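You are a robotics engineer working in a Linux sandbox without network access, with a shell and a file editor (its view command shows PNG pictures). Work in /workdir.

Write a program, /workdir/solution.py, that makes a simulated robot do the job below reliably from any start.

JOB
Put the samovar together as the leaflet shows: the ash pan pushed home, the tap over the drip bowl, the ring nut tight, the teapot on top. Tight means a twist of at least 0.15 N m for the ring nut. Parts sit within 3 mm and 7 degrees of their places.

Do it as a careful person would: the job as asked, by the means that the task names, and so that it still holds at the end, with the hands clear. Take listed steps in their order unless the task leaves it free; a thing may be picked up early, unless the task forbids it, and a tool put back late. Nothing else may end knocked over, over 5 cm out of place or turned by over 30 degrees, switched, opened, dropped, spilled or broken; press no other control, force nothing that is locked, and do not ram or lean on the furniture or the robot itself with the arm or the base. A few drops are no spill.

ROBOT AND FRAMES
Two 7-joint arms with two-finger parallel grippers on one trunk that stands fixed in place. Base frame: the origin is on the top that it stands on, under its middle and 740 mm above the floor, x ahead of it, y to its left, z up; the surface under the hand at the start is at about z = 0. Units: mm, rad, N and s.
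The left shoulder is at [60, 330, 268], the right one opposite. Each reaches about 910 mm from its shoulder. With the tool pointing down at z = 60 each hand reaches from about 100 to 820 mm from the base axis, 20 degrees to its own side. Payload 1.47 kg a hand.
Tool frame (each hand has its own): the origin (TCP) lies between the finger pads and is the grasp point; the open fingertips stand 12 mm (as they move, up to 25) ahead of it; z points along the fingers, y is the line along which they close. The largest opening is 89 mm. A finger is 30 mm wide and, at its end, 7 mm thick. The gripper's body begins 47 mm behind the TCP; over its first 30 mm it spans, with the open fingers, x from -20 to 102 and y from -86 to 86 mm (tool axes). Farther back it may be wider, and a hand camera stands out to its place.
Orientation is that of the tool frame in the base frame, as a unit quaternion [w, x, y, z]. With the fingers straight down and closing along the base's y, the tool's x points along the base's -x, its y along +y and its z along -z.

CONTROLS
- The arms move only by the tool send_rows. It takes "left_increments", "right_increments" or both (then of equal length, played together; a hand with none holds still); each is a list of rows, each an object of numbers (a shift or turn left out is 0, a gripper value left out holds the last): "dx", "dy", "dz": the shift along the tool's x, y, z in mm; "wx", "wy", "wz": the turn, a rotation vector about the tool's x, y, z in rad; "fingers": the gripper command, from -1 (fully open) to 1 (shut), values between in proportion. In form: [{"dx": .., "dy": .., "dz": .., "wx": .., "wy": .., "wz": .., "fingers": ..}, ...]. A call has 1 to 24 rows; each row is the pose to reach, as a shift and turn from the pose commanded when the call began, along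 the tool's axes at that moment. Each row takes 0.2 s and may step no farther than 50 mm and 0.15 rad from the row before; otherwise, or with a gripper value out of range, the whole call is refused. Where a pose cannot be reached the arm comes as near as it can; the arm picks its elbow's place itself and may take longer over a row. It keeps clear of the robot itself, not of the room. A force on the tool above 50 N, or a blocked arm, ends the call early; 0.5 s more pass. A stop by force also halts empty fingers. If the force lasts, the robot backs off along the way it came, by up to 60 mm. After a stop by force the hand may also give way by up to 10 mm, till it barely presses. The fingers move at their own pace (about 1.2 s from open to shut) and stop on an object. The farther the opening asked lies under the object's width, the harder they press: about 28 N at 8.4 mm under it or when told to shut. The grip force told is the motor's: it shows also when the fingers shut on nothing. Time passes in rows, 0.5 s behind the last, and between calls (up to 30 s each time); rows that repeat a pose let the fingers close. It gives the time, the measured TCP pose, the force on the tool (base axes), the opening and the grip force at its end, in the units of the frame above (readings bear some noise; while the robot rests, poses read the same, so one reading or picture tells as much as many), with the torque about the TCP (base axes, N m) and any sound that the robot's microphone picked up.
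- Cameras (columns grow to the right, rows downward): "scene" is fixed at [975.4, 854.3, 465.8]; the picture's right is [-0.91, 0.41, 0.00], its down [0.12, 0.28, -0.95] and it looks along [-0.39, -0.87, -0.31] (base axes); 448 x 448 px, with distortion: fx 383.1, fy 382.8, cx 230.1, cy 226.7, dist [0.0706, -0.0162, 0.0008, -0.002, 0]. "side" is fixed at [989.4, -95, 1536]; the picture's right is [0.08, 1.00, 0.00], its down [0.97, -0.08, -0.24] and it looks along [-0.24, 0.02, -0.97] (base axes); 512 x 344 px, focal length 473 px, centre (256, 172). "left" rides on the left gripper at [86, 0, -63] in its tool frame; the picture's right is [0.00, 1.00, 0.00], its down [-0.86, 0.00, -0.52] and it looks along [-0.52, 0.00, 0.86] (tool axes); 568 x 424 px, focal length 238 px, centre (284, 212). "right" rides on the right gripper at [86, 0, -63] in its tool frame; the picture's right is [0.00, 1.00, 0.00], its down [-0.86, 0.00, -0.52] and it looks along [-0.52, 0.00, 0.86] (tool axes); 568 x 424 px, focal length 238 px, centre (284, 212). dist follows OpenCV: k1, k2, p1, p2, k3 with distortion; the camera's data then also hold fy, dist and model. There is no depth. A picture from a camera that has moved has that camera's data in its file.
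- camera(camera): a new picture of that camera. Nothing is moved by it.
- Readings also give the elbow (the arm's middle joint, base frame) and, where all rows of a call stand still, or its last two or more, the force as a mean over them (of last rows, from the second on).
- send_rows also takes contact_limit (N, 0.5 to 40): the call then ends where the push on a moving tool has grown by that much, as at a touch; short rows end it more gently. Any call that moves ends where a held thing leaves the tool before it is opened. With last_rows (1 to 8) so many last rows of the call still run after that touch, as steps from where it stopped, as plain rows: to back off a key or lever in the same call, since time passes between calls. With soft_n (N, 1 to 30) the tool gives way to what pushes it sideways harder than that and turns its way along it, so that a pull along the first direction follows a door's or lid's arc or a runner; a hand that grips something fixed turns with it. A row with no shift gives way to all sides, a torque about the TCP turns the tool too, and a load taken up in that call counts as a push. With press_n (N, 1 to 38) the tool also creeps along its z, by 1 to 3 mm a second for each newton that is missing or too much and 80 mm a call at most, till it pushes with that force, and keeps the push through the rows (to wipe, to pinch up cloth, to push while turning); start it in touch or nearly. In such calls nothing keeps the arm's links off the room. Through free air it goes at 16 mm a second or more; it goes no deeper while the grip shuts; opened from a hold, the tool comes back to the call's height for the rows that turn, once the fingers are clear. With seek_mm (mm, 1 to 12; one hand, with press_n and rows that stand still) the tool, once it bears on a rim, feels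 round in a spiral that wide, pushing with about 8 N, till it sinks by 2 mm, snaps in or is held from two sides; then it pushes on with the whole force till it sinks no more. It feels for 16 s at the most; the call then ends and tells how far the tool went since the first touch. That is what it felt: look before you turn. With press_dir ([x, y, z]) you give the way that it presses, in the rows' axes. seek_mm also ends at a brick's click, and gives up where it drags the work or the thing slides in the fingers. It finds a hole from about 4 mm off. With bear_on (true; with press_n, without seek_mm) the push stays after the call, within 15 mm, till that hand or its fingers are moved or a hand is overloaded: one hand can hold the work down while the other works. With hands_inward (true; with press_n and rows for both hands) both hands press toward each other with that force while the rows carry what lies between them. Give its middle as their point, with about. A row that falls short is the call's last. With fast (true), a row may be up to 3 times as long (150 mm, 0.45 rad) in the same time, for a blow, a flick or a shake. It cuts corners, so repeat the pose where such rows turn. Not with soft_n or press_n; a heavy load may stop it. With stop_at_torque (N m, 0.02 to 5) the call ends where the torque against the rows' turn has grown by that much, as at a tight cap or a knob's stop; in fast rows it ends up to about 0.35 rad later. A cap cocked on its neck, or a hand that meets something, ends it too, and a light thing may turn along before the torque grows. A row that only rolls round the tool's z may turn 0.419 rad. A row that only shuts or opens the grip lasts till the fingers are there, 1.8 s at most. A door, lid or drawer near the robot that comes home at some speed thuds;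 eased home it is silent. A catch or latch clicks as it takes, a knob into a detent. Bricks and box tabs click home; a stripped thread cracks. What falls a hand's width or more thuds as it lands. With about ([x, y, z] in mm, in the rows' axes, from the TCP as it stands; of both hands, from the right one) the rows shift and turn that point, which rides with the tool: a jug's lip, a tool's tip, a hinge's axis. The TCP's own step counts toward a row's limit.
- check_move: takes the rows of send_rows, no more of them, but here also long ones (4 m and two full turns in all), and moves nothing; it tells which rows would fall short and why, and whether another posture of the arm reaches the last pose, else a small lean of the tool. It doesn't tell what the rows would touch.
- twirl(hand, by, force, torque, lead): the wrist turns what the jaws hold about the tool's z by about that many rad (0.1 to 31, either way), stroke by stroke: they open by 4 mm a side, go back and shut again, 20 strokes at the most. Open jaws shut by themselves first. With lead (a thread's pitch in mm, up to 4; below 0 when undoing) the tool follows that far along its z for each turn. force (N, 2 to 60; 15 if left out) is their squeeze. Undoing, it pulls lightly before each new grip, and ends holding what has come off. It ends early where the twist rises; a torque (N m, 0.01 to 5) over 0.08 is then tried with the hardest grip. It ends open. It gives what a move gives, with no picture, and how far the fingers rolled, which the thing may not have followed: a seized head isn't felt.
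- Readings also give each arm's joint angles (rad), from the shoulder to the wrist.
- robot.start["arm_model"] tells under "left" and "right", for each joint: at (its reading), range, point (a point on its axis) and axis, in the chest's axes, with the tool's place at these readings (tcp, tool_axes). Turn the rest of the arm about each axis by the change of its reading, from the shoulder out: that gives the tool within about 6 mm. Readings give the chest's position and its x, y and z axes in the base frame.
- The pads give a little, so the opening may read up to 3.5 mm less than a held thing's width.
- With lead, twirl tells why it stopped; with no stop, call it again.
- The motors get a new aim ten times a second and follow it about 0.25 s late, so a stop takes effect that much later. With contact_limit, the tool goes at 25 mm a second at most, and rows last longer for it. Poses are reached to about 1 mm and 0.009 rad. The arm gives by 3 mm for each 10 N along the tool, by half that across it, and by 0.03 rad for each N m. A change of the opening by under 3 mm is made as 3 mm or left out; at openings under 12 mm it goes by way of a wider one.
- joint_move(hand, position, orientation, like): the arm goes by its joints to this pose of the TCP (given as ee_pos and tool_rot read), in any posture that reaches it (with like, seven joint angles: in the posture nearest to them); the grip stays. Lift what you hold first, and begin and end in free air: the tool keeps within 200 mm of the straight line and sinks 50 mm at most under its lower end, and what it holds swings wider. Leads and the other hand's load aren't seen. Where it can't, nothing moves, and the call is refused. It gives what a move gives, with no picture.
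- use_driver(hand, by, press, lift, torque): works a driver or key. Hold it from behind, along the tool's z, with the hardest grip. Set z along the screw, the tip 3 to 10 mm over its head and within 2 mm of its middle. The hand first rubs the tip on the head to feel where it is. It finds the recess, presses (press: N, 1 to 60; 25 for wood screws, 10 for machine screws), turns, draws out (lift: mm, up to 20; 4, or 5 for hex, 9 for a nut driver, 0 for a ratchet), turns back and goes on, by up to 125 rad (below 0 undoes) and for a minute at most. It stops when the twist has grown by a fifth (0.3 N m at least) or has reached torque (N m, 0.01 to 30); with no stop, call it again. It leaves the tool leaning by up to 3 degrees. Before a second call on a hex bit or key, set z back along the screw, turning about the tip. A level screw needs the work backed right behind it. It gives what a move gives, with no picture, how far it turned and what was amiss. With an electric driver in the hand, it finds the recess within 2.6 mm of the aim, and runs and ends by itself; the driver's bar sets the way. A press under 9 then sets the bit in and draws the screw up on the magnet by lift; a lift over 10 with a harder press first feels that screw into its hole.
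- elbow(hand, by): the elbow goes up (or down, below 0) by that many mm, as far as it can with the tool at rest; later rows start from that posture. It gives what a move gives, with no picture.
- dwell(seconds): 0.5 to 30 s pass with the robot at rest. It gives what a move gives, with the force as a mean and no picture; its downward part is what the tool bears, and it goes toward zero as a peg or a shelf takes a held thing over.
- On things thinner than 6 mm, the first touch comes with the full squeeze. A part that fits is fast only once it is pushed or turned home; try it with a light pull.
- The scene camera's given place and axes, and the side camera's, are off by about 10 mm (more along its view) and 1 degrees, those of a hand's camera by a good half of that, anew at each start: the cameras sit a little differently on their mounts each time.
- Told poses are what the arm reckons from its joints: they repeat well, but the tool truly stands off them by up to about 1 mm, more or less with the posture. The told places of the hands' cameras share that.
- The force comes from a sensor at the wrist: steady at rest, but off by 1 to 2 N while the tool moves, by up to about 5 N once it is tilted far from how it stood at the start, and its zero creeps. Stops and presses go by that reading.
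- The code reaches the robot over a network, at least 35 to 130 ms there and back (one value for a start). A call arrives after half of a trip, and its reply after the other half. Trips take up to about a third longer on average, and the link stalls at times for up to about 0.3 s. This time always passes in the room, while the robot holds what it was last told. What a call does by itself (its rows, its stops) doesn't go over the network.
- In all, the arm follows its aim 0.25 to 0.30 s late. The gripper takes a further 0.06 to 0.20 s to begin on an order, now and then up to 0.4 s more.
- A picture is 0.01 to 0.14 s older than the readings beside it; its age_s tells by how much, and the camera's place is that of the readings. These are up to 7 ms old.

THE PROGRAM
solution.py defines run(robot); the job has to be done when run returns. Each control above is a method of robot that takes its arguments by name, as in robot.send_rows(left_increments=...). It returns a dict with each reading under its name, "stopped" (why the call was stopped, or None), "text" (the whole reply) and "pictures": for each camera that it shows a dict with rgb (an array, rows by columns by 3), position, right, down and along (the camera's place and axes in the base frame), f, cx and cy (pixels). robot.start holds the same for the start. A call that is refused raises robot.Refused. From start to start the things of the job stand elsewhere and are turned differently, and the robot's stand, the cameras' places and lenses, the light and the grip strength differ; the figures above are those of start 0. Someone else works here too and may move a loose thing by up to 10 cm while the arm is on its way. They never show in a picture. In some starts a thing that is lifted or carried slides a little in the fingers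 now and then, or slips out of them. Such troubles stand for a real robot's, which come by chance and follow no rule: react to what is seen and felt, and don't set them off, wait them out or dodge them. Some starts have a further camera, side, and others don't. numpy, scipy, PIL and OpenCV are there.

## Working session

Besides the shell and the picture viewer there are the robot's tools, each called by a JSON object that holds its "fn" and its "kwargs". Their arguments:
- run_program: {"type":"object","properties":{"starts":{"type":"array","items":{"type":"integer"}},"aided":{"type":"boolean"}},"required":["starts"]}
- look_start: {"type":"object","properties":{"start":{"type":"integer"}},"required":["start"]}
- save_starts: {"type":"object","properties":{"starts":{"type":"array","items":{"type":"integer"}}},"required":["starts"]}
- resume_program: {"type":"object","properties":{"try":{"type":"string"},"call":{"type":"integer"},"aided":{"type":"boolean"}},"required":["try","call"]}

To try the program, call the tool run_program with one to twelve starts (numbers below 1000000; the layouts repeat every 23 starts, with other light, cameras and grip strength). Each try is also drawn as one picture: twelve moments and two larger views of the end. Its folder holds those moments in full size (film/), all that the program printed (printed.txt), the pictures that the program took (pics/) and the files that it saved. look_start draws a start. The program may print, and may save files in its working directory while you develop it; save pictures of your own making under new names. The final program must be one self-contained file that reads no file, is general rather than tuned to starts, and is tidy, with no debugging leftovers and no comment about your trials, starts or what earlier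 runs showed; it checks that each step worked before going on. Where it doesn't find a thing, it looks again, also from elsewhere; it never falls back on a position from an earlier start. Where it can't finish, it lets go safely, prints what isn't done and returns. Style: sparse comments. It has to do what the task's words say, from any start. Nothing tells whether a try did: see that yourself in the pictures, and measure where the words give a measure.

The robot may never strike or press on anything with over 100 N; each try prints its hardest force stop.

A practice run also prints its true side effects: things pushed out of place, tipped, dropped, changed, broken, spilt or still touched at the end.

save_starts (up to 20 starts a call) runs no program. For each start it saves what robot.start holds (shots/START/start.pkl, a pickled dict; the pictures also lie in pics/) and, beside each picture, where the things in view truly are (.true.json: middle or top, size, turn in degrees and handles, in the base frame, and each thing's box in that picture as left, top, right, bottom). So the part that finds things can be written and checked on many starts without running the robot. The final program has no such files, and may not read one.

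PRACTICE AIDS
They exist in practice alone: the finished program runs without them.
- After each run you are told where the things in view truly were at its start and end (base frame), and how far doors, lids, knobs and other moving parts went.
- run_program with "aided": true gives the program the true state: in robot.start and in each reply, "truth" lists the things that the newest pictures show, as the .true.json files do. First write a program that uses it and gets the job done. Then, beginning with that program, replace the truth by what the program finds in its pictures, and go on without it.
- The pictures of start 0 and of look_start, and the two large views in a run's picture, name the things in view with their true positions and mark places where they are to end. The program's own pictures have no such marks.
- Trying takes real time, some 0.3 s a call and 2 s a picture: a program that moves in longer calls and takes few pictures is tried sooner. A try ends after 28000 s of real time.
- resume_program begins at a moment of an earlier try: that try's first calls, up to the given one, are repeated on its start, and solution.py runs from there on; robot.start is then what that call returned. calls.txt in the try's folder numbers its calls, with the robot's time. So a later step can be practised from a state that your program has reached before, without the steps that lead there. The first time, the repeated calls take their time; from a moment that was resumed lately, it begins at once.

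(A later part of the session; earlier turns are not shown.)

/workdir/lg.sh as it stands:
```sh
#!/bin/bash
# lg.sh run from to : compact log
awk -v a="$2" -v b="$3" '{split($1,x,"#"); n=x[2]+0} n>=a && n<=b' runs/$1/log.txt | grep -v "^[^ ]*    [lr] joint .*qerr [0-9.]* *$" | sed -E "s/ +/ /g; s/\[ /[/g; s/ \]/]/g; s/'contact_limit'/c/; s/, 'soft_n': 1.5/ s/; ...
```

```bash
cd /workdir; cat src/d_see.py src/g_hand.py
```

```text
# ---------------------------------------------------------------- pictures

# usual tones and their scatter
COLOURS = {'dark': [(.27, .27, 3.95), (.14, .2, .35)], 'black': [(.18, .14, 3.5), (.14, .16, .45)],
           'brass': [(.3, .8, 4.7), (.17, .25, .8)], 'copper': [(.62, .48, 4.55), (.2, .22, .8)],
           'china': [(.08, .11, 5.25), (.1, .11, .45)], 'steel': [(.08, .12, 4.9), (.1, .11, .8)],
           'rubber': [(.82, .28, 4.7), (.25, .16, .6)], 'wood': [(.25, .33, 4.8), (.12, .12, .45)]}


def blur(image, sigma):
    return cv2.GaussianBlur(image, (0, 0), sigma)


def sample(image, u):
    flat = u.reshape(-1, 2).astype(np.float32)
    grid = np.resize(flat, (len(flat) // 1024 + 1, 1024, 2))
    found = cv2.remap(image, grid, None, cv2.INTER_LINEAR).reshape((-1,) + image.shape[2:])
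    return found[:len(flat)].reshape(u.shape[:-1] + image.shape[2:])


def across(u, ahead):
    return unit(ahead - u)[..., ::-1] * [1, -1]


def edge_tensor(rgb, mask):
    grey = rgb.mean(2)
    mixed = np.dstack([grey, blur(rgb @ np.float32([[1, 0], [-1, .8], [0, -.8]]), .7)])
    scale = (mask / (8 * blur(grey, 3) + 240))[..., None]
    gx, gy = cv2.Sobel(mixed, -1, 1, 0) * scale, cv2.Sobel(mixed, -1, 0, 1) * scale
    return np.dstack([(gx * gx).sum(2), (gx * gy).sum(2), (gy * gy).sum(2)])


def contrast(J, n):
    """How much more the picture changes along n than across it."""
    along = J[..., 0] * n[..., 0] ** 2 + 2 * J[..., 1] * n[..., 0] * n[..., 1] + J[..., 2] * n[..., 1] ** 2
    return np.maximum(np.sqrt(abs(along)) - 1.5 * np.sqrt(abs(J[..., 0] + J[..., 2] - along)), 0)


def edginess(change):
    return change ** 2 / (change ** 2 + .025 ** 2)


def tones(rgb):
    """Log ratios of red to green and green to blue, and log brightness."""
    c = np.log(rgb + 8)
    return np.stack([c[..., 0] - c[..., 1], c[..., 1] - c[..., 2], c.mean(-1)], -1)


def likeness(tone, material):
    usual, scatter = np.float32(COLOURS[material])
    return np.exp(-.5 * (((tone - usual) / scatter) ** 2).sum(-1))


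class View:
    """A picture with its camera's pose; `cover` lists corner points of what blocks its sight."""

    def __init__(self, picture, pose, cover=()):
        self.eye, self.back = pose[:3, 3], inv(pose)
        self.focal, self.middle = picture['f'], np.array([picture['cx'], picture['cy']]) - .5
        self.rgb, rgb = picture['rgb'], blur(picture['rgb'].astype(np.float32), .6)
        self.open = np.zeros(rgb.shape[:2], np.uint8)
        self.open[3:-3, 3:-3] = 255
        for corners in cover:
            cv2.fillConvexPoly(self.open, cv2.convexHull(self.project(corners).round().astype(np.int32)), 0)
        self.open = cv2.erode(self.open, np.ones((5, 5)))
        self.tensor, self.load = edge_tensor(rgb, self.open > 0), []

    def colours(self, p):
        return sample(blur(self.rgb.astype(np.float32), .6), self.project(p))

    def project(self, p):
        c = apply(self.back, p)
        return c[..., :2] / np.maximum(c[..., 2:], 1) * self.focal + self.middle

    def features(self):
        """Sight lines to distinctive spots, in the camera's axes, and what these look like."""
        spots, looks = cv2.SIFT_create(900, contrastThreshold=.015).detectAndCompute(self.rgb[..., 1], self.open)
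        u = (np.reshape([spot.pt for spot in spots], (-1, 2)) - self.middle) / self.focal
        return unit(np.c_[u, np.ones(len(u))]), looks

    def shows(self, p):
        return (sample(self.open, self.project(p)) == 255) & (apply(self.back, p)[..., 2] > 10)

    def edges(self, p, tangent, blurred):
        """For model edge points: image normals, offsets to the picture's edges and how sure these are."""
        u = self.project(p)
        n = across(u, self.project(p + .1 * tangent))
        steps = int(5 * blurred) + 4
        offset = np.arange(-steps, steps + 1) * .5
        e = contrast(sample(self.tensor, u[:, None] + offset[:, None] * n[:, None]), n[:, None])
        before, here, after = e[:, :-2], e[:, 1:-1], e[:, 2:]
        offset = offset[1:-1] + .25 * ((after - before) / np.maximum(2 * here - before - after, 1e-6)).clip(-1, 1)
        pull = ((here > before) & (here >= after)) * edginess(here) * np.exp(-.5 * (offset / blurred) ** 2)
        share = pull ** 2 / ((pull ** 2).sum(1, keepdims=True) + 1e-9)
        return n, (share * offset).sum(1), pull.max(1)

    def outline(self, shape, T, others=()):
        step = np.clip(3 * norm(apply(T, shape.centre) - self.eye) / self.focal, 1.5, 6)
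        p, tangent, weight = shape.outline(apply(inv(T), self.eye), step)
        p, tangent = apply(T, p), tangent @ T[:3, :3].T
        seen = self.shows(p)
        for other, pose in [*others, *self.load]:
            back = inv(pose)
            seen[seen] = ~other.hides(apply(back, p[seen] + .6 * unit(self.eye - p[seen])), apply(back, self.eye))
        return p[seen], tangent[seen], weight[seen]


def fit(bodies, views, others, give, blurs=(3, 2, 1.3, .8), focus=None):
    """The rigid motion, expected within `give`, that lays (shape, pose) pairs on the edges seen; and the match."""
    pivot = apply(bodies[0][1], bodies[0][0].centre) if focus is None else focus
    M, stiff, match = np.eye(4), 1 / np.square(give), 0
    for blurred in blurs:
        moved, back = [(shape, M @ T) for shape, T in bodies], inv(M)
        outlines = [[np.concatenate(a) for a in zip(*(view.outline(*body, others + moved[:k] + moved[k + 1:])
                                                      for k, body in enumerate(moved)))] for view in views]
        for _ in range(4):
            centre, since = apply(M, pivot), M @ back
            H, b, found, total = np.diag(stiff), -stiff * np.r_[centre - pivot, turn_of(M[:3, :3])], 0, 5
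            for view, (p, tangent, weight) in zip(views, outlines):
                if len(p):
                    p = apply(since, p)
                    if focus is not None:
                        weight = weight * 2 / (1 + (norm(p - centre, axis=1) / 35) ** 2)
                    n, offset, sure = view.edges(p, tangent @ since[:3, :3].T, blurred)
                    c = apply(view.back, p)
                    g = np.c_[n, -(n * c[:, :2]).sum(1) / c[:, 2]] * view.focal / c[:, 2:] @ view.back[:3, :3]
                    J = np.c_[g, np.cross(p - centre, g)]
                    w = weight * sure / (2 * blurred ** 2 + 2)
                    H, b = H + J.T * w @ J, b + J.T @ (w * offset)
                    found, total = found + weight @ sure, total + weight.sum()
            step = 1.3 * np.linalg.solve(H, b)
            M, match = frame(centre + step[:3], turn(step[3:])) @ frame(-centre) @ M, found / total
    return M, match


# ---------------------------------------------------------------- hands

# edges of one open finger in the tool frame: from, to, samples, dark side
FINGER_EDGES = [((-13.3, -44.35, 3.9), (-13.3, -44.35, -23.2), 14, 1),
                ((3.1, -44.35, 9.85), (-12.8, -44.35, 9.85), 8, 1),
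                ((16.23, -48.8, 9.68), (16.23, -47.2, 9.68), 3, 1),
                ((17.22, -50.89, 8.75), (17.22, -51.1, -4.9), 5, -1),
                ((9.63, -57.62, -9.65), (9.52, -57.81, -26.05), 9, -1),
                ((9.61, -63.87, -35.18), (10.31, -73.06, -45.17), 10, -1)]


def best_fit(fits):
    return max(fits, key=lambda found: found[1], default=(None, 0))


def dark_edges(grey, u, n, reach):
    """Where the picture rises from dark most steeply across the pixels u, and whether it does so clearly."""
    offset, i = np.arange(-reach - 1, reach + 1.1, .5), np.arange(len(u))
    profile = sample(grey, u[:, None] + offset[:, None] * n[:, None])
    rise = profile[:, 2:] - profile[:, :-2]
    k = (rise * np.exp(-(profile[:, :-2] - 90).clip(0) / 30))[:, 1:-1].argmax(1) + 1
    k = (k + (rise[i, k + 1] > rise[i, k])).clip(1, rise.shape[1] - 2)
    a, b, c = rise[i, k - 1], rise[i, k], rise[i, k + 1]
    peak = offset[k + 1] + .25 * ((c - a) / np.maximum(2 * b - a - c, 1e-3)).clip(-2, 2)
    return u + n * peak[:, None], (b > 8) & (b >= a) & (b >= c) & (u[:, 1] < len(grey) - 4)


def camera_mount(pictures):
    """The hand camera's true pose on the gripper, from pictures of the open fingers."""
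    edges = [(np.add(a, t * np.subtract(b, a)) * [1, m, 1], np.subtract(b, a) * [1, m, 1] / 100, dark * m)
             for a, b, count, dark in FINGER_EDGES for m in (1, -1) for t in spread(count, 1)]
    p, tangent, dark = map(np.array, zip(*edges))
    focal, middle = pictures[0]['f'], np.array([pictures[0]['cx'], pictures[0]['cy']]) - .5
    greys = [blur(picture['rgb'].astype(np.float32).mean(2), .6) for picture in pictures]
    shade = blur(np.median(greys, 0), 1.5)

    def mount(x):
        return MOUNT @ frame(x[:3], turn(x[3:6] / 100))

    def project(x, points):
        c = apply(inv(mount(x)), points)
        return c[:, :2] / c[:, 2:] * focal + middle

    def outward(x):
        u = project(x, p)
        return u, across(u, project(x, p + tangent)) * dark[:, None]

    def stands_out(x):
        u, n = outward(x)
        inner, outer = sample(shade, u - 4 * n), sample(shade, u + 4 * n)
        return np.mean((outer - inner) / (outer + inner + 10) * (outer > 0))

    def refined(x):
        for reach in (10, 6, 4, 2.5, 2):
            u, n = outward(x)
            found, sure = map(np.array, zip(*(dark_edges(grey, u, n, reach) for grey in greys)))
            k = np.nonzero(sure)[1]
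            result = least_squares(lambda x: np.r_[((project(x, p)[k] - found[sure]) * n[k]).sum(1) + x[6],
                                                   x * [.05, .05, .03, .5, .5, .5, 3]],
                                   x, loss='soft_l1' if reach > 3 else 'cauchy', f_scale=reach / 8)
            x = result.x
        return mount(x), (abs(result.fun) < .6).sum()

    sideways = np.linspace(-16, 16, 21)
    guesses = [np.r_[shift, 0, 0, 0, 0] for shift in product(sideways, sideways, np.linspace(-32, 32, 33))]
    return best_fit(map(refined, sorted(guesses, key=stands_out)[-8:]))[0]


def tool_pose(picture):
    u, _, v = np.linalg.svd(np.transpose([picture['right'], picture['down'], picture['along']]))
    return frame(picture['position'], u @ v) @ inv(MOUNT)


class Hand:
    """One arm with its gripper and camera. `load` is the part it holds, `held` that part's pose in the tool."""

    def __init__(self, robot, name):
        self.robot, self.name = robot, name
        chest = frame(robot.start['chest position'], np.transpose(robot.start['chest axes']))
        self.arm = Arm(robot.start['arm_model'][name], chest)
        self.mount, self.offsets = MOUNT, []
        self.load, self.held, self.hold, self.bumped = None, None, 0, False
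        spot = self.arm.shoulder + [250, np.copysign(130, self.arm.shoulder[1]), 250]
        self.rest, self.blocked = self.arm.solve(frame(spot, hand_axes(0, 0)))[0][0], []
        self.read(robot.start)
        self.aim = self.pose[:3, :3]

    def read(self, reply):
        w, x, y, z = reply[self.name + '_tool_rot']
        self.pose = frame(reply[self.name + '_ee_pos'], Rotation.from_quat([x, y, z, w]).as_matrix())
        self.q, self.force = np.array(reply[self.name + '_joint angles']), np.array(reply[self.name + '_force'])
        self.width = min(max(reply[self.name + '_width'], 0), WIDEST)
        return reply

    def rows(self, rows, **options):
        return self.read(self.robot.send_rows(**{self.name + '_increments': rows}, **options))

    def move(self, T, pace=20, **options):
        """Go straight to the pose; tells whether it got there unstopped."""
        shift = self.aim.T @ (T[:3, 3] - self.pose[:3, 3])
        twist = self.aim.T @ turn_of(T[:3, :3] @ self.pose[:3, :3].T)
        count = int(min(max(norm(shift) / pace, norm(twist) / .08), 22)) + 1
        keys = 'dx', 'dy', 'dz', 'wx', 'wy', 'wz'
        rows = [dict(zip(keys, (np.r_[shift, twist] * (k + 1) / count).tolist())) for k in range(count)]
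        stopped = self.rows(rows + rows[-1:], **options)['stopped']
        self.aim = self.aim @ turn(twist)
        if stopped or norm(turn_of(self.aim.T @ self.pose[:3, :3])) > .03:
            self.aim = self.pose[:3, :3]
        return not stopped

    def bring(self, T, pace, **options):
        """Move the load straight to the pose; tells whether it got there unstopped."""
        arrived = self.move(T @ inv(self.held), pace, **options)
        self.bumped |= not arrived
        self.check_grip()
        return arrived

    def load_pose(self):
        return self.pose @ self.held

    def slides(self, T):
        """Poses that the load may have taken from T by swinging or sliding between the pads."""
        p, tip = apply(inv(self.pose) @ T, self.load.shape.skin), fingertip(self.width)
        off = norm(p - np.c_[p[:, 0].clip(-14, 14), np.sign(p[:, 1]) * self.width / 2, p[:, 2].clip(tip - 30, tip)],
                   axis=1)
        pinch = apply(self.pose, p[off < off.min() + 2].mean(0) * [1, 0, 1])
        droop = np.cross(UP, apply(T, self.load.shape.centre) - pinch)
        swings = [0 * UP] + [angle * unit(droop) for angle in (.15, .3, .48) if norm(droop) > 20]
        moves = list(product(swings, (0, 6, 13)))[1:]
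        if self.load.shape.radius > 100:
            moves += [(angle * self.pose[:3, 1] + sag * unit(droop), 3)
                      for angle, sag in product((-.45, -.3, -.15, .15, .3, .45), (0, .1))]
        elif self.bumped:
            moves += [(angle * self.pose[:3, 1], 0) for angle in (-.65, -.42, -.2, .2, .42, .65)]
            moves += [(angle * T[:3, 2], 0) for angle in (-.2, .2) if self.load.turns < ROUND]
        return [frame(pinch - sunk * UP, turn(swing)) @ frame(-pinch) @ T for swing, sunk in moves]

    def from_rest(self):
        return norm((self.pose - self.arm.pose(self.rest)[0])[:3, 3])

    def jump(self, q):
        """Go to the posture by a straight move of the joints; tells whether it got there unstopped."""
        T = self.arm.pose(q)[0]
        x, y, z, w = Rotation.from_matrix(T[:3, :3]).as_quat().tolist()
        try:
            reply = self.read(self.robot.joint_move(hand=self.name, position=T[:3, 3].tolist(),
                                                    orientation=[w, x, y, z], like=q.tolist()))
        except self.robot.Refused:
            steps = np.linspace(self.q, q, int(4 * abs(q - self.q).max()) + 3)[1:]
            return all(self.move(step, 35) for step in self.arm.pose(steps))
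        self.aim = self.pose[:3, :3] if reply['stopped'] else T[:3, :3]
        return not reply['stopped']

    def grip(self, width):
        self.rows([{'fingers': float(np.clip(1 - 2 * width / WIDEST, -1, 1))}] * 2)

    def twirl(self, torque):
        """Screw on what is between the fingers; tells whether it came to a stop."""
        reply = self.read(self.robot.twirl(hand=self.name, by=12, force=20, torque=torque, lead=3))
        self.aim = self.pose[:3, :3]
        return 'twist' in (reply['stopped'] or '')

    def resists(self, width, torque):
        """Whether what is between the fingers withstands that twist."""
        self.grip(width - 10)
        reply = self.rows([{'wz': .02 * k} for k in range(1, 13)], stop_at_torque=torque)
        self.grip(width + 8)
        self.aim = self.pose[:3, :3]
        return 'torque' in (reply['stopped'] or '')

    def check_grip(self):
        if self.load and self.width < self.hold - 3:
            raise self.let_go().missed('slipped out')

    def let_go(self):
        part, self.load = self.load, None
        part.pose = self.load_pose()
        self.grip(part.width + 10)
        self.back_off()
        return part

    def back_off(self):
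        self.move(backed(self.pose, 25), 8)
        self.move(backed(self.pose, BACK - 25))

    def picture(self):
        picture = self.robot.camera(camera=self.name)['pictures'][self.name]
        self.offsets.append(apply(inv(tool_pose(picture)), self.pose[:3, 3]))
        self.pose = self.pose_in(picture)
        return picture

    def pose_in(self, picture):
        """The tool's pose by the picture's data, less their steady offset from the arm's readings."""
        return tool_pose(picture) @ frame(np.median(self.offsets, 0))

    def view(self, picture):
        pose = self.pose_in(picture)
        return View(picture, pose @ self.mount, [apply(pose, c) for c in gripper_corners(self.width)])

    def calibrate(self, pictures):
        """Find the camera's mount by the fingers, then turn it about them till the pictures agree with each other."""
        self.mount = by_fingers = camera_mount(pictures)
        poses = np.array([self.pose_in(picture) for picture in pictures])
        numbers, rays = like_spots([self.view(picture) for picture in pictures])

        def mount(x):
            return frame(R=turn(x / 100)) @ by_fingers

        def misses(x, k):
            return np.r_[240 * crossings(poses @ mount(x), numbers[:, k], rays[:, k])[1] / reach[k], x]

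        x = np.zeros(3)
        for slack in (4, 2, 1):
            _, miss, reach, cross = crossings(poses @ mount(x), numbers, rays)
            x = least_squares(misses, x, args=[cross & (abs(miss) < slack * reach / 80)], loss='cauchy',
                              f_scale=slack / 2).x
        self.mount = mount(x)

    def look(self):
        return self.view(self.picture())
```

```bash
cd /workdir; ./lg.sh 030_start8029 130 345 190
```

```text
278s#130 held ash pan 61 [598.8 -11.8 22.4] err [-0.4 0.9 0.3] tilt 0.7/1 yaw 0.1 
278s#130 sight m=0.49 [-0.3 -1.2 0.2] yaw 0.3 err [-0.4 -1. 0.2] tilt 0.0/0 yaw 0.2
281s#131 l [-1.8 5. 0.1] {c: 5} at [602. 53.5 55.4] F [-3.1 1.1 0.3] w 15.5 26.6 
283s#132 l [-11.4 -0. 3.3] {c: 2.5 s} at [602. 51.6 54.9] F [0. 0.4 -0.2] w 15.5 27.1 STOP4 Fnged by as much as was a 
284s#133 l [7.7 0. -2.2] {c: 8} at [601.7 59.7 55.5] F [0.3 0.2 -0.6] w 15.5 26.8 
284s#134 held ash pan 62 [601.4 -8.1 21.9] err [-0.5 1.5 0.] tilt 0.4/1 yaw 0.1 
284s#134 sight m=0.52 [-0.5 -1.6 0.3] yaw 0.3 err [-0.6 -1.3 0.2] tilt 0.0/0 yaw 0.2
287s#135 l [-1.9 -4.7 0.4] {c: 5} at [598. 58.3 55.4] F [1.6 0.8 -0.7] w 15.5 27.1 
288s#136 l [-11.5 -0. 3.4] {c: 2.5 s} at [598. 53.4 55.7] F [1.6 0.2 0.1] w 15.5 26.6 STOP5 Fnged by as much as was a 
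290s#137 l [7.7 0. -2.3] {c: 8} at [597.7 62.5 55.1] F [0.7 0.1 0.1] w 15.5 26.6 
290s#138 held ash pan 63 [597.8 -5.6 22.1] err [-0.2 1.1 1.] tilt 0.5/1 yaw 0.2 
290s#138 sight m=0.54 [-0.4 -1.6 0.2] yaw 0.3 err [-0.4 -1.4 0.2] tilt 0.0/0 yaw 0.3
292s#139 l [-3. 3.1 0.1] {c: 5} at [601. 59.5 56.2] F [-0.7 0.7 -0.3] w 15.5 26.5 
295s#140 l [-11.5 -0.1 3.3] {c: 2.5 s} at [600.9 47.8 56.2] F [0.2 0.6 -0.2] w 15.5 27.0 
296s#141 l [-5.6 -0. 4.] {c: 6 s} at [601.7 47.5 54.6] F [-0.1 1.2 0.4] w 15.5 27.0 STOP2 Fnged by as much as was a 
298s#142 l [7.7 0.1 -2.2] {c: 8} at [600.8 55.2 54.7] F [0. 0.4 -0.3] w 15.5 27.3 
298s#143 held ash pan 64 [601.5 -12.8 21.6] err [0.2 1.9 0.6] tilt 0.5/0 yaw 0.5 
298s#143 sight m=0.50 [-0.3 -1.7 0.2] yaw 0.4 err [-0.2 -1.4 0.1] tilt 0.0/0 yaw 0.4
300s#144 l [-1.5 -1.4 -0.4] {c: 5} at [600.6 54.5 55.3] F [0.3 0.7 -0.3] w 15.5 27.1 
302s#145 l [-11.5 -0.1 3.3] {c: 2.5 s} at [600.2 47.3 55.] F [0.5 1.3 -0.6] w 15.5 27.0 STOP8 Fnged by as much as was a 
304s#146 l [7.7 0.1 -2.2] {c: 8} at [600.1 55.2 55.4] F [0.2 0.7 -0.4] w 15.5 27.2 
304s#147 held ash pan 65 [600.7 -12.7 22.6] err [0.5 1.1 0.6] tilt 0.2/1 yaw 0.4 
304s#147 sight m=0.47 [-0.2 -1.6 0.2] yaw 0.4 err [-0.2 -1.3 0.2] tilt 0.0/0 yaw 0.3
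308s#148 l [57. 0.6 -16.6] {c: 10} at [600.5 114.5 55.4] F [0. 0. -0.3] w 15.5 26.8 
310s#149 l [11.1 -0.5 -23.5] {c: 8} at [600. 132. 75.1] F [0.1 0.5 -0.4] w 15.5 26.6 
310s#149 SETBACK feed the ash pan will not go in
310s#149 mount ash pan 
310s#149 put_away left 
310s#149 set_down left 
317s#152 held ash pan 66 [664.6 162. 35.7] err [-2.3 -2.1 -1.8] tilt 5.4/3 yaw 2.6 
321s#153 l [7.7 1.1 20.8] {c: 6} at [664.7 95. 53.8] F [0. 0.3 -0.6] w 15.5 26.9 
323s#154 l [6.5 0.9 12.4] {c: 5} at [664.7 93. 45.] F [0.6 0.6 1.1] w 15.5 26.3 STOP6 Fnged by as much as was a 
324s#155 l [0 0 0] at [664.8 93.1 45.] F [0.4 0.6 0.1] w 24.8 0.1 
326s#156 l [0. 0. -25.] at [664.4 84.2 69.3] F [0.4 0.2 -0.1] w 24.8 0.0 
328s#157 l [0. 0.1 -45.] at [662.6 67.3 109.3] F [0.4 0.2 0.] w 24.8 0.1 
328s#157 take ash pan 
328s#157 inspect ash pan left 
337s#162 settle ash pan [67, 68] m=0.67 [668.4 162.8 12.] err [-0.4 -1.9 0.] tilt 0.0/0 yaw 0.4
344s#165 l [0 0 0] at [665.2 90.7 118.] F [0.4 0.7 0.3] w 34.6 0.2 
344s#166 settle ash pan [67, 68, 69] m=0.67 [668.3 162.8 12.] err [-0.5 -1.9 -0.] tilt 0.0/0 yaw 0.3
344s#166 fit ash pan [69] m=0.70 [668.1 162.4 11.1] err [-0.7 -2.1 -0.7] tilt 0.4/0 yaw 0.2
344s#166 grasp ash pan left 
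347s#167 l [-0.9 0.3 35.] {c: 8} at [665.4 94.3 82.6] F [0.3 0.3 0.6] w 34.6 0.1 
349s#168 l [0.8 0.3 34.6] {c: 6} at [664.8 96.4 48.4] F [0.4 0.3 0.5] w 34.6 0.0 
351s#169 l [0 0 0] at [664.8 96.4 48.5] F [0.7 0.4 0.3] w 15.5 26.8 
352s#170 l [-1.1 0. -15.] at [664.7 96.2 63.9] F [0.3 0.7 -0.9] w 15.5 26.9 
354s#171 l [-3.3 0. -44.9] at [664.8 96.1 108.6] F [0.3 0.6 -0.7] w 15.5 26.3 
354s#172 held ash pan 70 [668. 162.6 72.] err [-0.7 -1.9 0.2] tilt 0.6/0 yaw -0.2 
354s#172 insert left 
363s#175 l [0.7 -0.1 -0.4] {c: 8} at [601.4 134. 77.1] F [0.2 0.5 -0.3] w 15.5 26.8 
363s#176 held ash pan 71 [600.8 66.3 41.8] err [-1.2 -0. 0.8] tilt 0.4/1 yaw -0.4 
363s#176 sight m=0.41 [-0. 0.3 -0.] yaw 0.1 err [2.6 -1.6 -0.] tilt 0.0/0 yaw -2.0
365s#177 l [-12.8 -0.4 15.4] {c: 8} at [600.4 120. 63.1] F [0.8 0.4 -0.4] w 15.5 27.4 
365s#178 held ash pan 72 [600.1 51.3 28.1] err [-0.8 -0.7 0.7] tilt 1.1/1 yaw -0.7 
365s#178 sight m=0.52 [0.5 -0.2 0.1] yaw 0.3 err [3.4 -2. 0.1] tilt 0.0/0 yaw -1.8
365s#178 feed left 
368s#179 l [-4.9 0.9 4.7] {c: 5} at [601. 114.2 58.8] F [0.3 0.4 -0.4] w 15.5 26.7 
369s#180 l [-12. 0. 0.8] {c: 2.5 s} at [601.1 112.9 58.2] F [0.3 1.4 -0.5] w 15.5 26.6 STOP4 Fnged by as much as was a 
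370s#181 l [3.2 -0. -0.2] {c: 8} at [601.2 116.1 58.8] F [0.2 0.4 -0.6] w 15.5 26.9 
370s#182 held ash pan 73 [601. 48.4 22.] err [-0.9 0. 0.1] tilt 0.5/0 yaw 0.2 
370s#182 sight m=0.50 [1.3 -0.3 0.1] yaw 0.5 err [4.4 -2. 0.1] tilt 0.0/0 yaw -1.6
373s#183 l [-1.8 2.3 -0.2] {c: 5} at [603.9 114.5 59.] F [0.3 0.6 -0.5] w 15.5 27.1 
374s#184 l [-12. -0. 0.8] {c: 2.5 s} at [603.2 112.6 58.3] F [0.4 1.1 0.1] w 15.5 26.7 STOP4 Fnged by as much as was a 
375s#185 l [3.4 0. -0.2] {c: 8} at [602.7 115.9 58.2] F [0.6 0.5 -0.2] w 15.5 27.1 
375s#186 held ash pan 74 [603.5 47.8 21.7] err [-0.8 -0.6 0.8] tilt 0.2/1 yaw -0.2 
375s#186 sight m=0.38 [-0.2 0.1 0.1] yaw 0.3 err [2.7 -1.7 0.1] tilt 0.0/0 yaw -1.7
378s#187 l [-0.7 -3.9 -0.5] {c: 5} at [598.8 115.7 58.8] F [0.6 0.6 -0.5] w 15.5 26.4 
380s#188 l [-12. -0. 0.8] {c: 2.5 s} at [599. 112.8 58.3] F [0.4 1.5 -0.3] w 15.5 27.1 STOP5 Fnged by as much as was a 
381s#189 l [3.9 0. -0.3] {c: 8} at [598.6 116.2 59.2] F [0.8 0.4 -0.5] w 15.5 27.3 
381s#190 held ash pan 75 [598.6 48.4 23.] err [-1.4 -0.9 0.9] tilt 0.4/0 yaw -0.8 
381s#190 sight m=0.44 [0.1 -0.3 0.2] yaw 0.4 err [3.2 -2. 0.2] tilt 0.0/0 yaw -1.6
383s#191 l [-2. 5.2 0.4] {c: 5} at [604.5 114.3 58.4] F [0.5 0.3 -0.7] w 15.5 26.7 
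385s#192 l [-12. -0.1 0.8] {c: 2.5 s} at [604.1 112.8 58.] F [0.5 1.5 -0.6] w 15.5 27.2 STOP5 Fnged by as much as was a 
386s#193 l [3.3 0. -0.2] {c: 8} at [604.5 115.9 58.5] F [0.2 0.7 -0.5] w 15.5 26.9 
386s#194 held ash pan 76 [604.9 47.6 22.] err [-1.3 -0.7 1.] tilt 0.4/0 yaw -0.7 
386s#194 sight m=0.36 [-2.6 1. 0.] yaw 0.2 err [0.2 -0.8 0.] tilt 0.0/0 yaw -1.8
389s#195 l [0.3 -9.7 -0.6] {c: 5} at [593.9 116.2 58.5] F [0.4 0.2 -0.4] w 15.5 26.9 
392s#196 l [-12. -0.1 0.8] {c: 2.5 s} at [594.3 104.4 58.9] F [0.5 0.9 -0.4] w 15.5 27.3 
395s#197 l [-60.1 -0.4 5.8] {c: 6 s} at [594.9 46.1 56.7] F [-1.2 4.1 0.7] w 15.5 26.8 
396s#198 l [0 0 0] at [595. 44.8 56.6] F [1.2 3.2 0.5] w 24.8 0.0 
398s#199 l [0.1 -0.1 -25.] at [594.1 45.8 82.4] F [0.9 0.6 0.6] w 24.8 0.1 
400s#200 l [-0.1 0. -45.] at [594.3 48.3 126.9] F [0.7 0.7 0.7] w 24.8 0.0 
400s#200 measure ash pan 
410s#206 sight m=0.44 [-3.6 -1.7 0.2] yaw 1.2 err [-0.7 -2.7 0.2] tilt 0.1/0 yaw -0.8
410s#206 fit ash pan [77, 78] m=0.62 [596.2 -22.7 19.8] err [-1.2 -1. -0.3] tilt 0.0/0 yaw -0.4
410s#206 fit ash pan [77, 78] m=0.64 [595.2 -22.8 20.7] err [-1.6 -1. 0.5] tilt 2.2/0 yaw -0.6
410s#206 MEASURED ash pan True [-0.9 0.6 0.1] ang 0.4 true [-0.1 -0.5 0.5] 0 err [-1.2 -1. -0.4] tilt 0.1/0 yaw -0.4
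410s#206 mount drip bowl 
410s#206 set_aside drip bowl 
410s#206 take drip bowl 
410s#206 inspect drip bowl left 
419s#211 settle drip bowl [79, 80] m=0.48 [809.8 75.6 43.8] err [1.9 -1.4 5.3] tilt 165.2/26
427s#214 l [0 0 0] at [769.6 89.6 95.7] F [1.1 0.4 0.7] w 79.2 0.0 
427s#215 settle drip bowl [79, 80, 81] m=0.38 [810.8 76. 46.] err [3.2 -0.2 7.3] tilt 167.6/26
427s#215 fit drip bowl [81] m=0.18 [810.8 75.7 46.2] err [3.2 -0.4 7.5] tilt 167.5/26
427s#215 SETBACK take the drip bowl has moved
427s#215 mount drip bowl 
427s#215 set_aside tap key 
427s#215 take tap key 
439s#216 inspect tap key right 
446s#220 settle tap key [82, 83] m=0.56 [771. -57.4 12.] err [-0. -0.4 -0.] tilt 0.0/0 yaw -0.7
452s#222 r [0 0 0] at [755.1 -70.5 146.2] F [-0.5 -0.3 -0.2] w 28.4 0.1 
452s#223 settle tap key [82, 83, 84] m=0.56 [770.9 -57.3 12.] err [-0.1 -0.3 0.] tilt 0.0/0 yaw -1.0
452s#223 fit tap key [84] m=0.62 [770.7 -56.8 12.] err [-0.2 0.2 -0.] tilt 0.2/0 yaw -1.0
452s#223 grasp tap key right 
454s#224 r [0.3 0.5 34.8] {c: 8} at [762.5 -64.7 112.7] F [-0.4 -0.3 -0.1] w 28.4 0.0 
457s#225 r [-0. -0.2 34.9] {c: 6} at [769.7 -59. 79.3] F [-0.3 -0.3 -0.3] w 28.4 0.1 
458s#226 r [0 0 0] at [769.6 -59. 79.1] F [-0.3 -0.2 -0.5] w 5.9 25.7 
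460s#227 r [3.9 -0. -14.5] at [769.6 -58.9 94.1] F [-0.4 -0.4 -0.8] w 5.9 25.8 
462s#228 r [11.6 -0.1 -43.5] at [768.9 -58.7 139.3] F [-0.3 -0.2 -0.4] w 5.9 26.2 
462s#229 held tap key 85 [771.2 -57. 72.2] err [-0.1 -0.2 0.2] tilt 0.6/0 yaw -0.1 
462s#229 set_down right 
467s#232 held tap key 86 [524.4 -336.1 41.8] err [-0.6 -1. -0.2] tilt 0.3/1 yaw -0.1 
469s#233 r [-6. 0.4 21.] {c: 6} at [524.7 -338.3 87.5] F [-0.2 -0.2 -0.2] w 5.9 26.6 
471s#234 r [-2.8 0.2 13.1] {c: 5} at [525.8 -338.3 78.8] F [-0.5 -0.4 0.4] w 5.9 26.1 STOP6 Fnged by as much as was a 
472s#235 r [0 0 0] at [525.9 -338.3 78.7] F [-0.3 -0.3 0.] w 15.8 0.0 
474s#236 r [0. 0. -25.] at [525.5 -344.9 103.] F [-0.3 -0.3 -0.3] w 15.8 0.2 
475s#237 r [0. 0. -45.] at [525.4 -356.5 146.9] F [-0.2 -0.3 0.1] w 15.8 0.1 
475s#237 inspect tap key right 
481s#242 settle tap key [87, 88] m=0.59 [525. -336.3 12.] err [0. 0.7 0.] tilt 0.0/0 yaw 0.1
495s#243 inspect drip bowl left 
501s#248 settle drip bowl [89, 90] m=0.49 [805.6 75. 45.3] err [0.9 -0.4 7.1] tilt 161.9/26
501s#248 SETBACK mount the drip bowl is out of reach
501s#248 mount drip bowl 
501s#248 set_aside teapot lid 
501s#248 take teapot lid 
501s#248 inspect teapot lid left 
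521s#254 settle teapot lid [91, 92] m=0.52 [800.6 292.4 9.7] err [-0.6 -1. 0.2] tilt 30.2/27
528s#256 l [0 0 0] at [804.5 294.7 126.6] F [0.7 1.3 0.6] w 36.3 0.1 
528s#257 settle teapot lid [91, 92, 93] m=0.61 [801. 292.4 8.8] err [-0.7 -1.5 -0.4] tilt 28.9/27
528s#257 fit teapot lid [93] m=0.86 [801.1 292.4 8.7] err [-0.6 -1.6 -0.5] tilt 28.7/27
528s#257 grasp teapot lid left 
531s#258 l [-1.8 0.9 34.9] {c: 8} at [811.7 293.1 92.6] F [1.1 1. 0.4] w 36.3 0.0 
533s#259 l [0.1 0.6 34.9] {c: 6} at [821.1 293.3 59.8] F [0.9 1.1 0.4] w 36.3 0.0 
535s#260 l [0 0 0] at [821.1 293.3 59.8] F [1. 1. 0.4] w 13.5 27.2 
537s#261 l [4.2 0. -14.4] at [821.6 292.6 74.3] F [1.2 0.8 0.1] w 13.5 27.1 
538s#262 l [12.5 0. -43.2] at [821.2 293. 119.] F [0.9 0.9 0.1] w 13.5 27.3 
538s#263 held teapot lid 94 [802.1 292.2 67.5] err [-0.5 -1.6 -0.1] tilt 26.0/27 
538s#263 set_down left 
543s#266 held teapot lid 95 [624.1 223.2 42.3] err [-0.1 -0.9 -0.2] tilt 0.6/1 
545s#267 l [-14.5 -0.7 16.8] {c: 6} at [619.7 225.8 74.3] F [1.4 1. 0.5] w 13.5 26.9 
547s#268 l [-8.7 1.3 9.2] {c: 5} at [619.8 224.4 66.7] F [0.7 1.5 1.4] w 13.5 26.6 STOP6 Fnged by as much as was a 
548s#269 l [0 0 0] at [619.8 224.4 66.7] F [1.1 1.4 0.9] w 24.4 0.0 
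550s#270 l [-0. 0. -25.] at [603.5 229.2 85.9] F [1.4 1.3 0.6] w 24.4 0.0 
551s#271 l [0. -0. -45.] at [574.2 236.7 119.1] F [1.1 1.2 0.7] w 24.4 0.1 
551s#271 inspect teapot lid left 
558s#275 settle teapot lid [96, 97] m=0.57 [625.4 222.1 12.] err [0.4 -0.9 -0.5] tilt 0.0/0
558s#275 inspect drip bowl left 
573s#280 settle drip bowl [98, 99] m=0.50 [804. 75.4 44.4] err [0.9 -0.4 6.8] tilt 155.9/26
573s#280 SETBACK mount the drip bowl is out of reach
573s#280 mount drip bowl 
573s#280 inspect drip bowl left 
580s#284 settle drip bowl [100, 101] m=0.45 [809.3 76.2 43.7] err [1.7 -0.9 5.3] tilt 164.4/26
580s#284 SETBACK mount the drip bowl is out of reach
580s#284 survey 
582s#285 l [0 0 0] at [767.6 96.8 117.6] F [1.4 0.9 0.7] w 88.8 0.1 
587s#287 r [0 0 0] at [310.3 -460.2 517.5] F [0. -0.2 -0.2] w 88.8 0.0 
627s#318 found board [629.5 -26.3 -0.] yaw 0 tilt 0 
627s#318 found leaflet [447.2 -286.4 93.8] yaw 1 tilt 99 err [-0.8 0.1 -2.3] tilt 98.8/99 yaw 0.7
627s#318 found base [597.2 -26.6 12.] yaw 1 tilt 0 err [-0.6 -2.7 0.] tilt 0.0/0 yaw -0.8
627s#318 found drip bowl [801.7 71.5 10.] yaw 0 tilt 27 err [-0.2 -1.5 1.4] tilt 26.5/26
627s#318 found sealing ring [474.3 9. 12.8] yaw 0 tilt 5 err [-1. -1. 0.8] tilt 5.1/0
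627s#318 found tank [591. -234.4 12.] yaw 23 tilt 0 err [0.2 -0.6 0.] tilt 0.0/0 yaw -0.3
627s#318 found tap key [525.1 -336.2 12.] yaw 1 tilt 0 err [0.1 0.8 0.] tilt 0.0/0 yaw 1.0
627s#318 found tank lid [539.7 328.2 12.] yaw -0 tilt 0 err [-0.3 -1.8 0.] tilt 0.0/0 yaw -0.2
627s#318 found ring nut [694.1 -344.9 12.] yaw 0 tilt 0 err [0.1 0.1 0.] tilt 0.0/0
627s#318 found crown [646.6 -555.8 0.] yaw 2 tilt 0 err [-0.4 -0.8 0.] tilt 0.0/0
627s#318 found teapot [529.5 158.4 12.] yaw 0 tilt 0 err [-0.5 -2.6 0.] tilt 0.0/0 yaw 0.1
627s#318 found infuser [668.9 299.4 12.] yaw 0 tilt 0 err [-0.1 -1.6 0.] tilt 0.0/0
627s#318 found teapot lid [625.4 221.6 12.] yaw 0 tilt 0 err [0.4 -1.4 -0.5] tilt 0.0/0
627s#318 mount drip bowl 
627s#318 take drip bowl 
659s#319 inspect drip bowl left 
667s#324 settle drip bowl [118, 119] m=0.62 [801.8 71. 8.7] err [-0.2 -2.1 0.1] tilt 25.9/26
674s#327 l [0 0 0] at [776.4 69.9 105.3] F [1.2 1.2 0.9] w 78.9 0.0 
674s#328 settle drip bowl [118, 119, 120] m=0.61 [801.6 71.6 8.6] err [-0.4 -1.8 -0.] tilt 26.0/26
674s#328 fit drip bowl [120] m=0.66 [801.4 72. 8.1] err [-0.7 -1.3 -0.5] tilt 25.8/26
674s#328 grasp drip bowl left 
677s#329 l [-0.5 -0.1 35.3] {c: 8} at [795.3 71.1 76.] F [1.4 1.1 0.9] w 78.9 0.1 
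680s#330 l [0.5 1.1 35.3] {c: 6} at [816.1 69.8 46.7] F [1.5 0.9 0.7] w 78.9 0.1 
681s#331 l [0 0 0] at [816.1 69.9 46.7] F [1.3 1.3 1.1] w 56.8 27.5 
683s#332 l [8.4 -0.4 -12.4] at [816.1 69.9 61.9] F [1.4 0.8 0.] w 56.8 26.9 
685s#333 l [25.1 -1.1 -37.3] at [815.9 70.3 106.8] F [1.1 1.3 0.2] w 56.8 27.1 
685s#334 held drip bowl 121 [801.7 70.1 68.4] err [-0.4 -0.9 -0.2] tilt 25.5/26 
685s#334 insert left 
692s#337 l [-1.5 0.2 -0.2] {c: 8} at [700.5 -20.2 84.6] F [0.6 1.2 1.1] w 56.8 26.6 
692s#338 held drip bowl 122 [700.8 -25. 43.8] err [-0.2 -2. -0.2] tilt 0.2/0 
692s#338 sight m=0.48 [-0.9 1.5 0.1] yaw 0.2 err [-1.5 -1.5 0.1] tilt 0.0/0 yaw -0.6
694s#339 l [-12.5 1.2 5.1] {c: 8} at [699.6 -18. 71.1] F [1. 1.2 0.9] w 56.8 26.6 
694s#340 held drip bowl 123 [700. -22.7 29.8] err [-0.1 -2.1 -0.3] tilt 1.5/1 
694s#340 sight m=0.47 [-0.6 1.4 0.1] yaw 0.2 err [-1.3 -1.7 0.1] tilt 0.0/0 yaw -0.6
694s#340 feed left 
696s#341 l [-4.1 -0.4 1.7] {c: 5} at [700.1 -17.2 66.7] F [0.5 1.2 0.9] w 56.8 27.8 
698s#342 l [-7.9 0.2 4.4] {c: 5 s} at [701.1 -17.6 60.9] F [1.5 2.2 5.4] w 56.8 27.0 
700s#343 l [0 0 0] at [701.1 -17.6 60.9] F [1. 1.2 1.3] w 67.7 0.1 
702s#344 l [-0.1 0.1 -25.] at [700. 4.5 70.5] F [0.6 1. 1.6] w 67.7 0.1 
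704s#345 l [-0.2 0.2 -45.] at [698.1 44. 92.] F [0.6 1.2 1.4] w 67.7 0.0 
704s#345 measure drip bowl 
```

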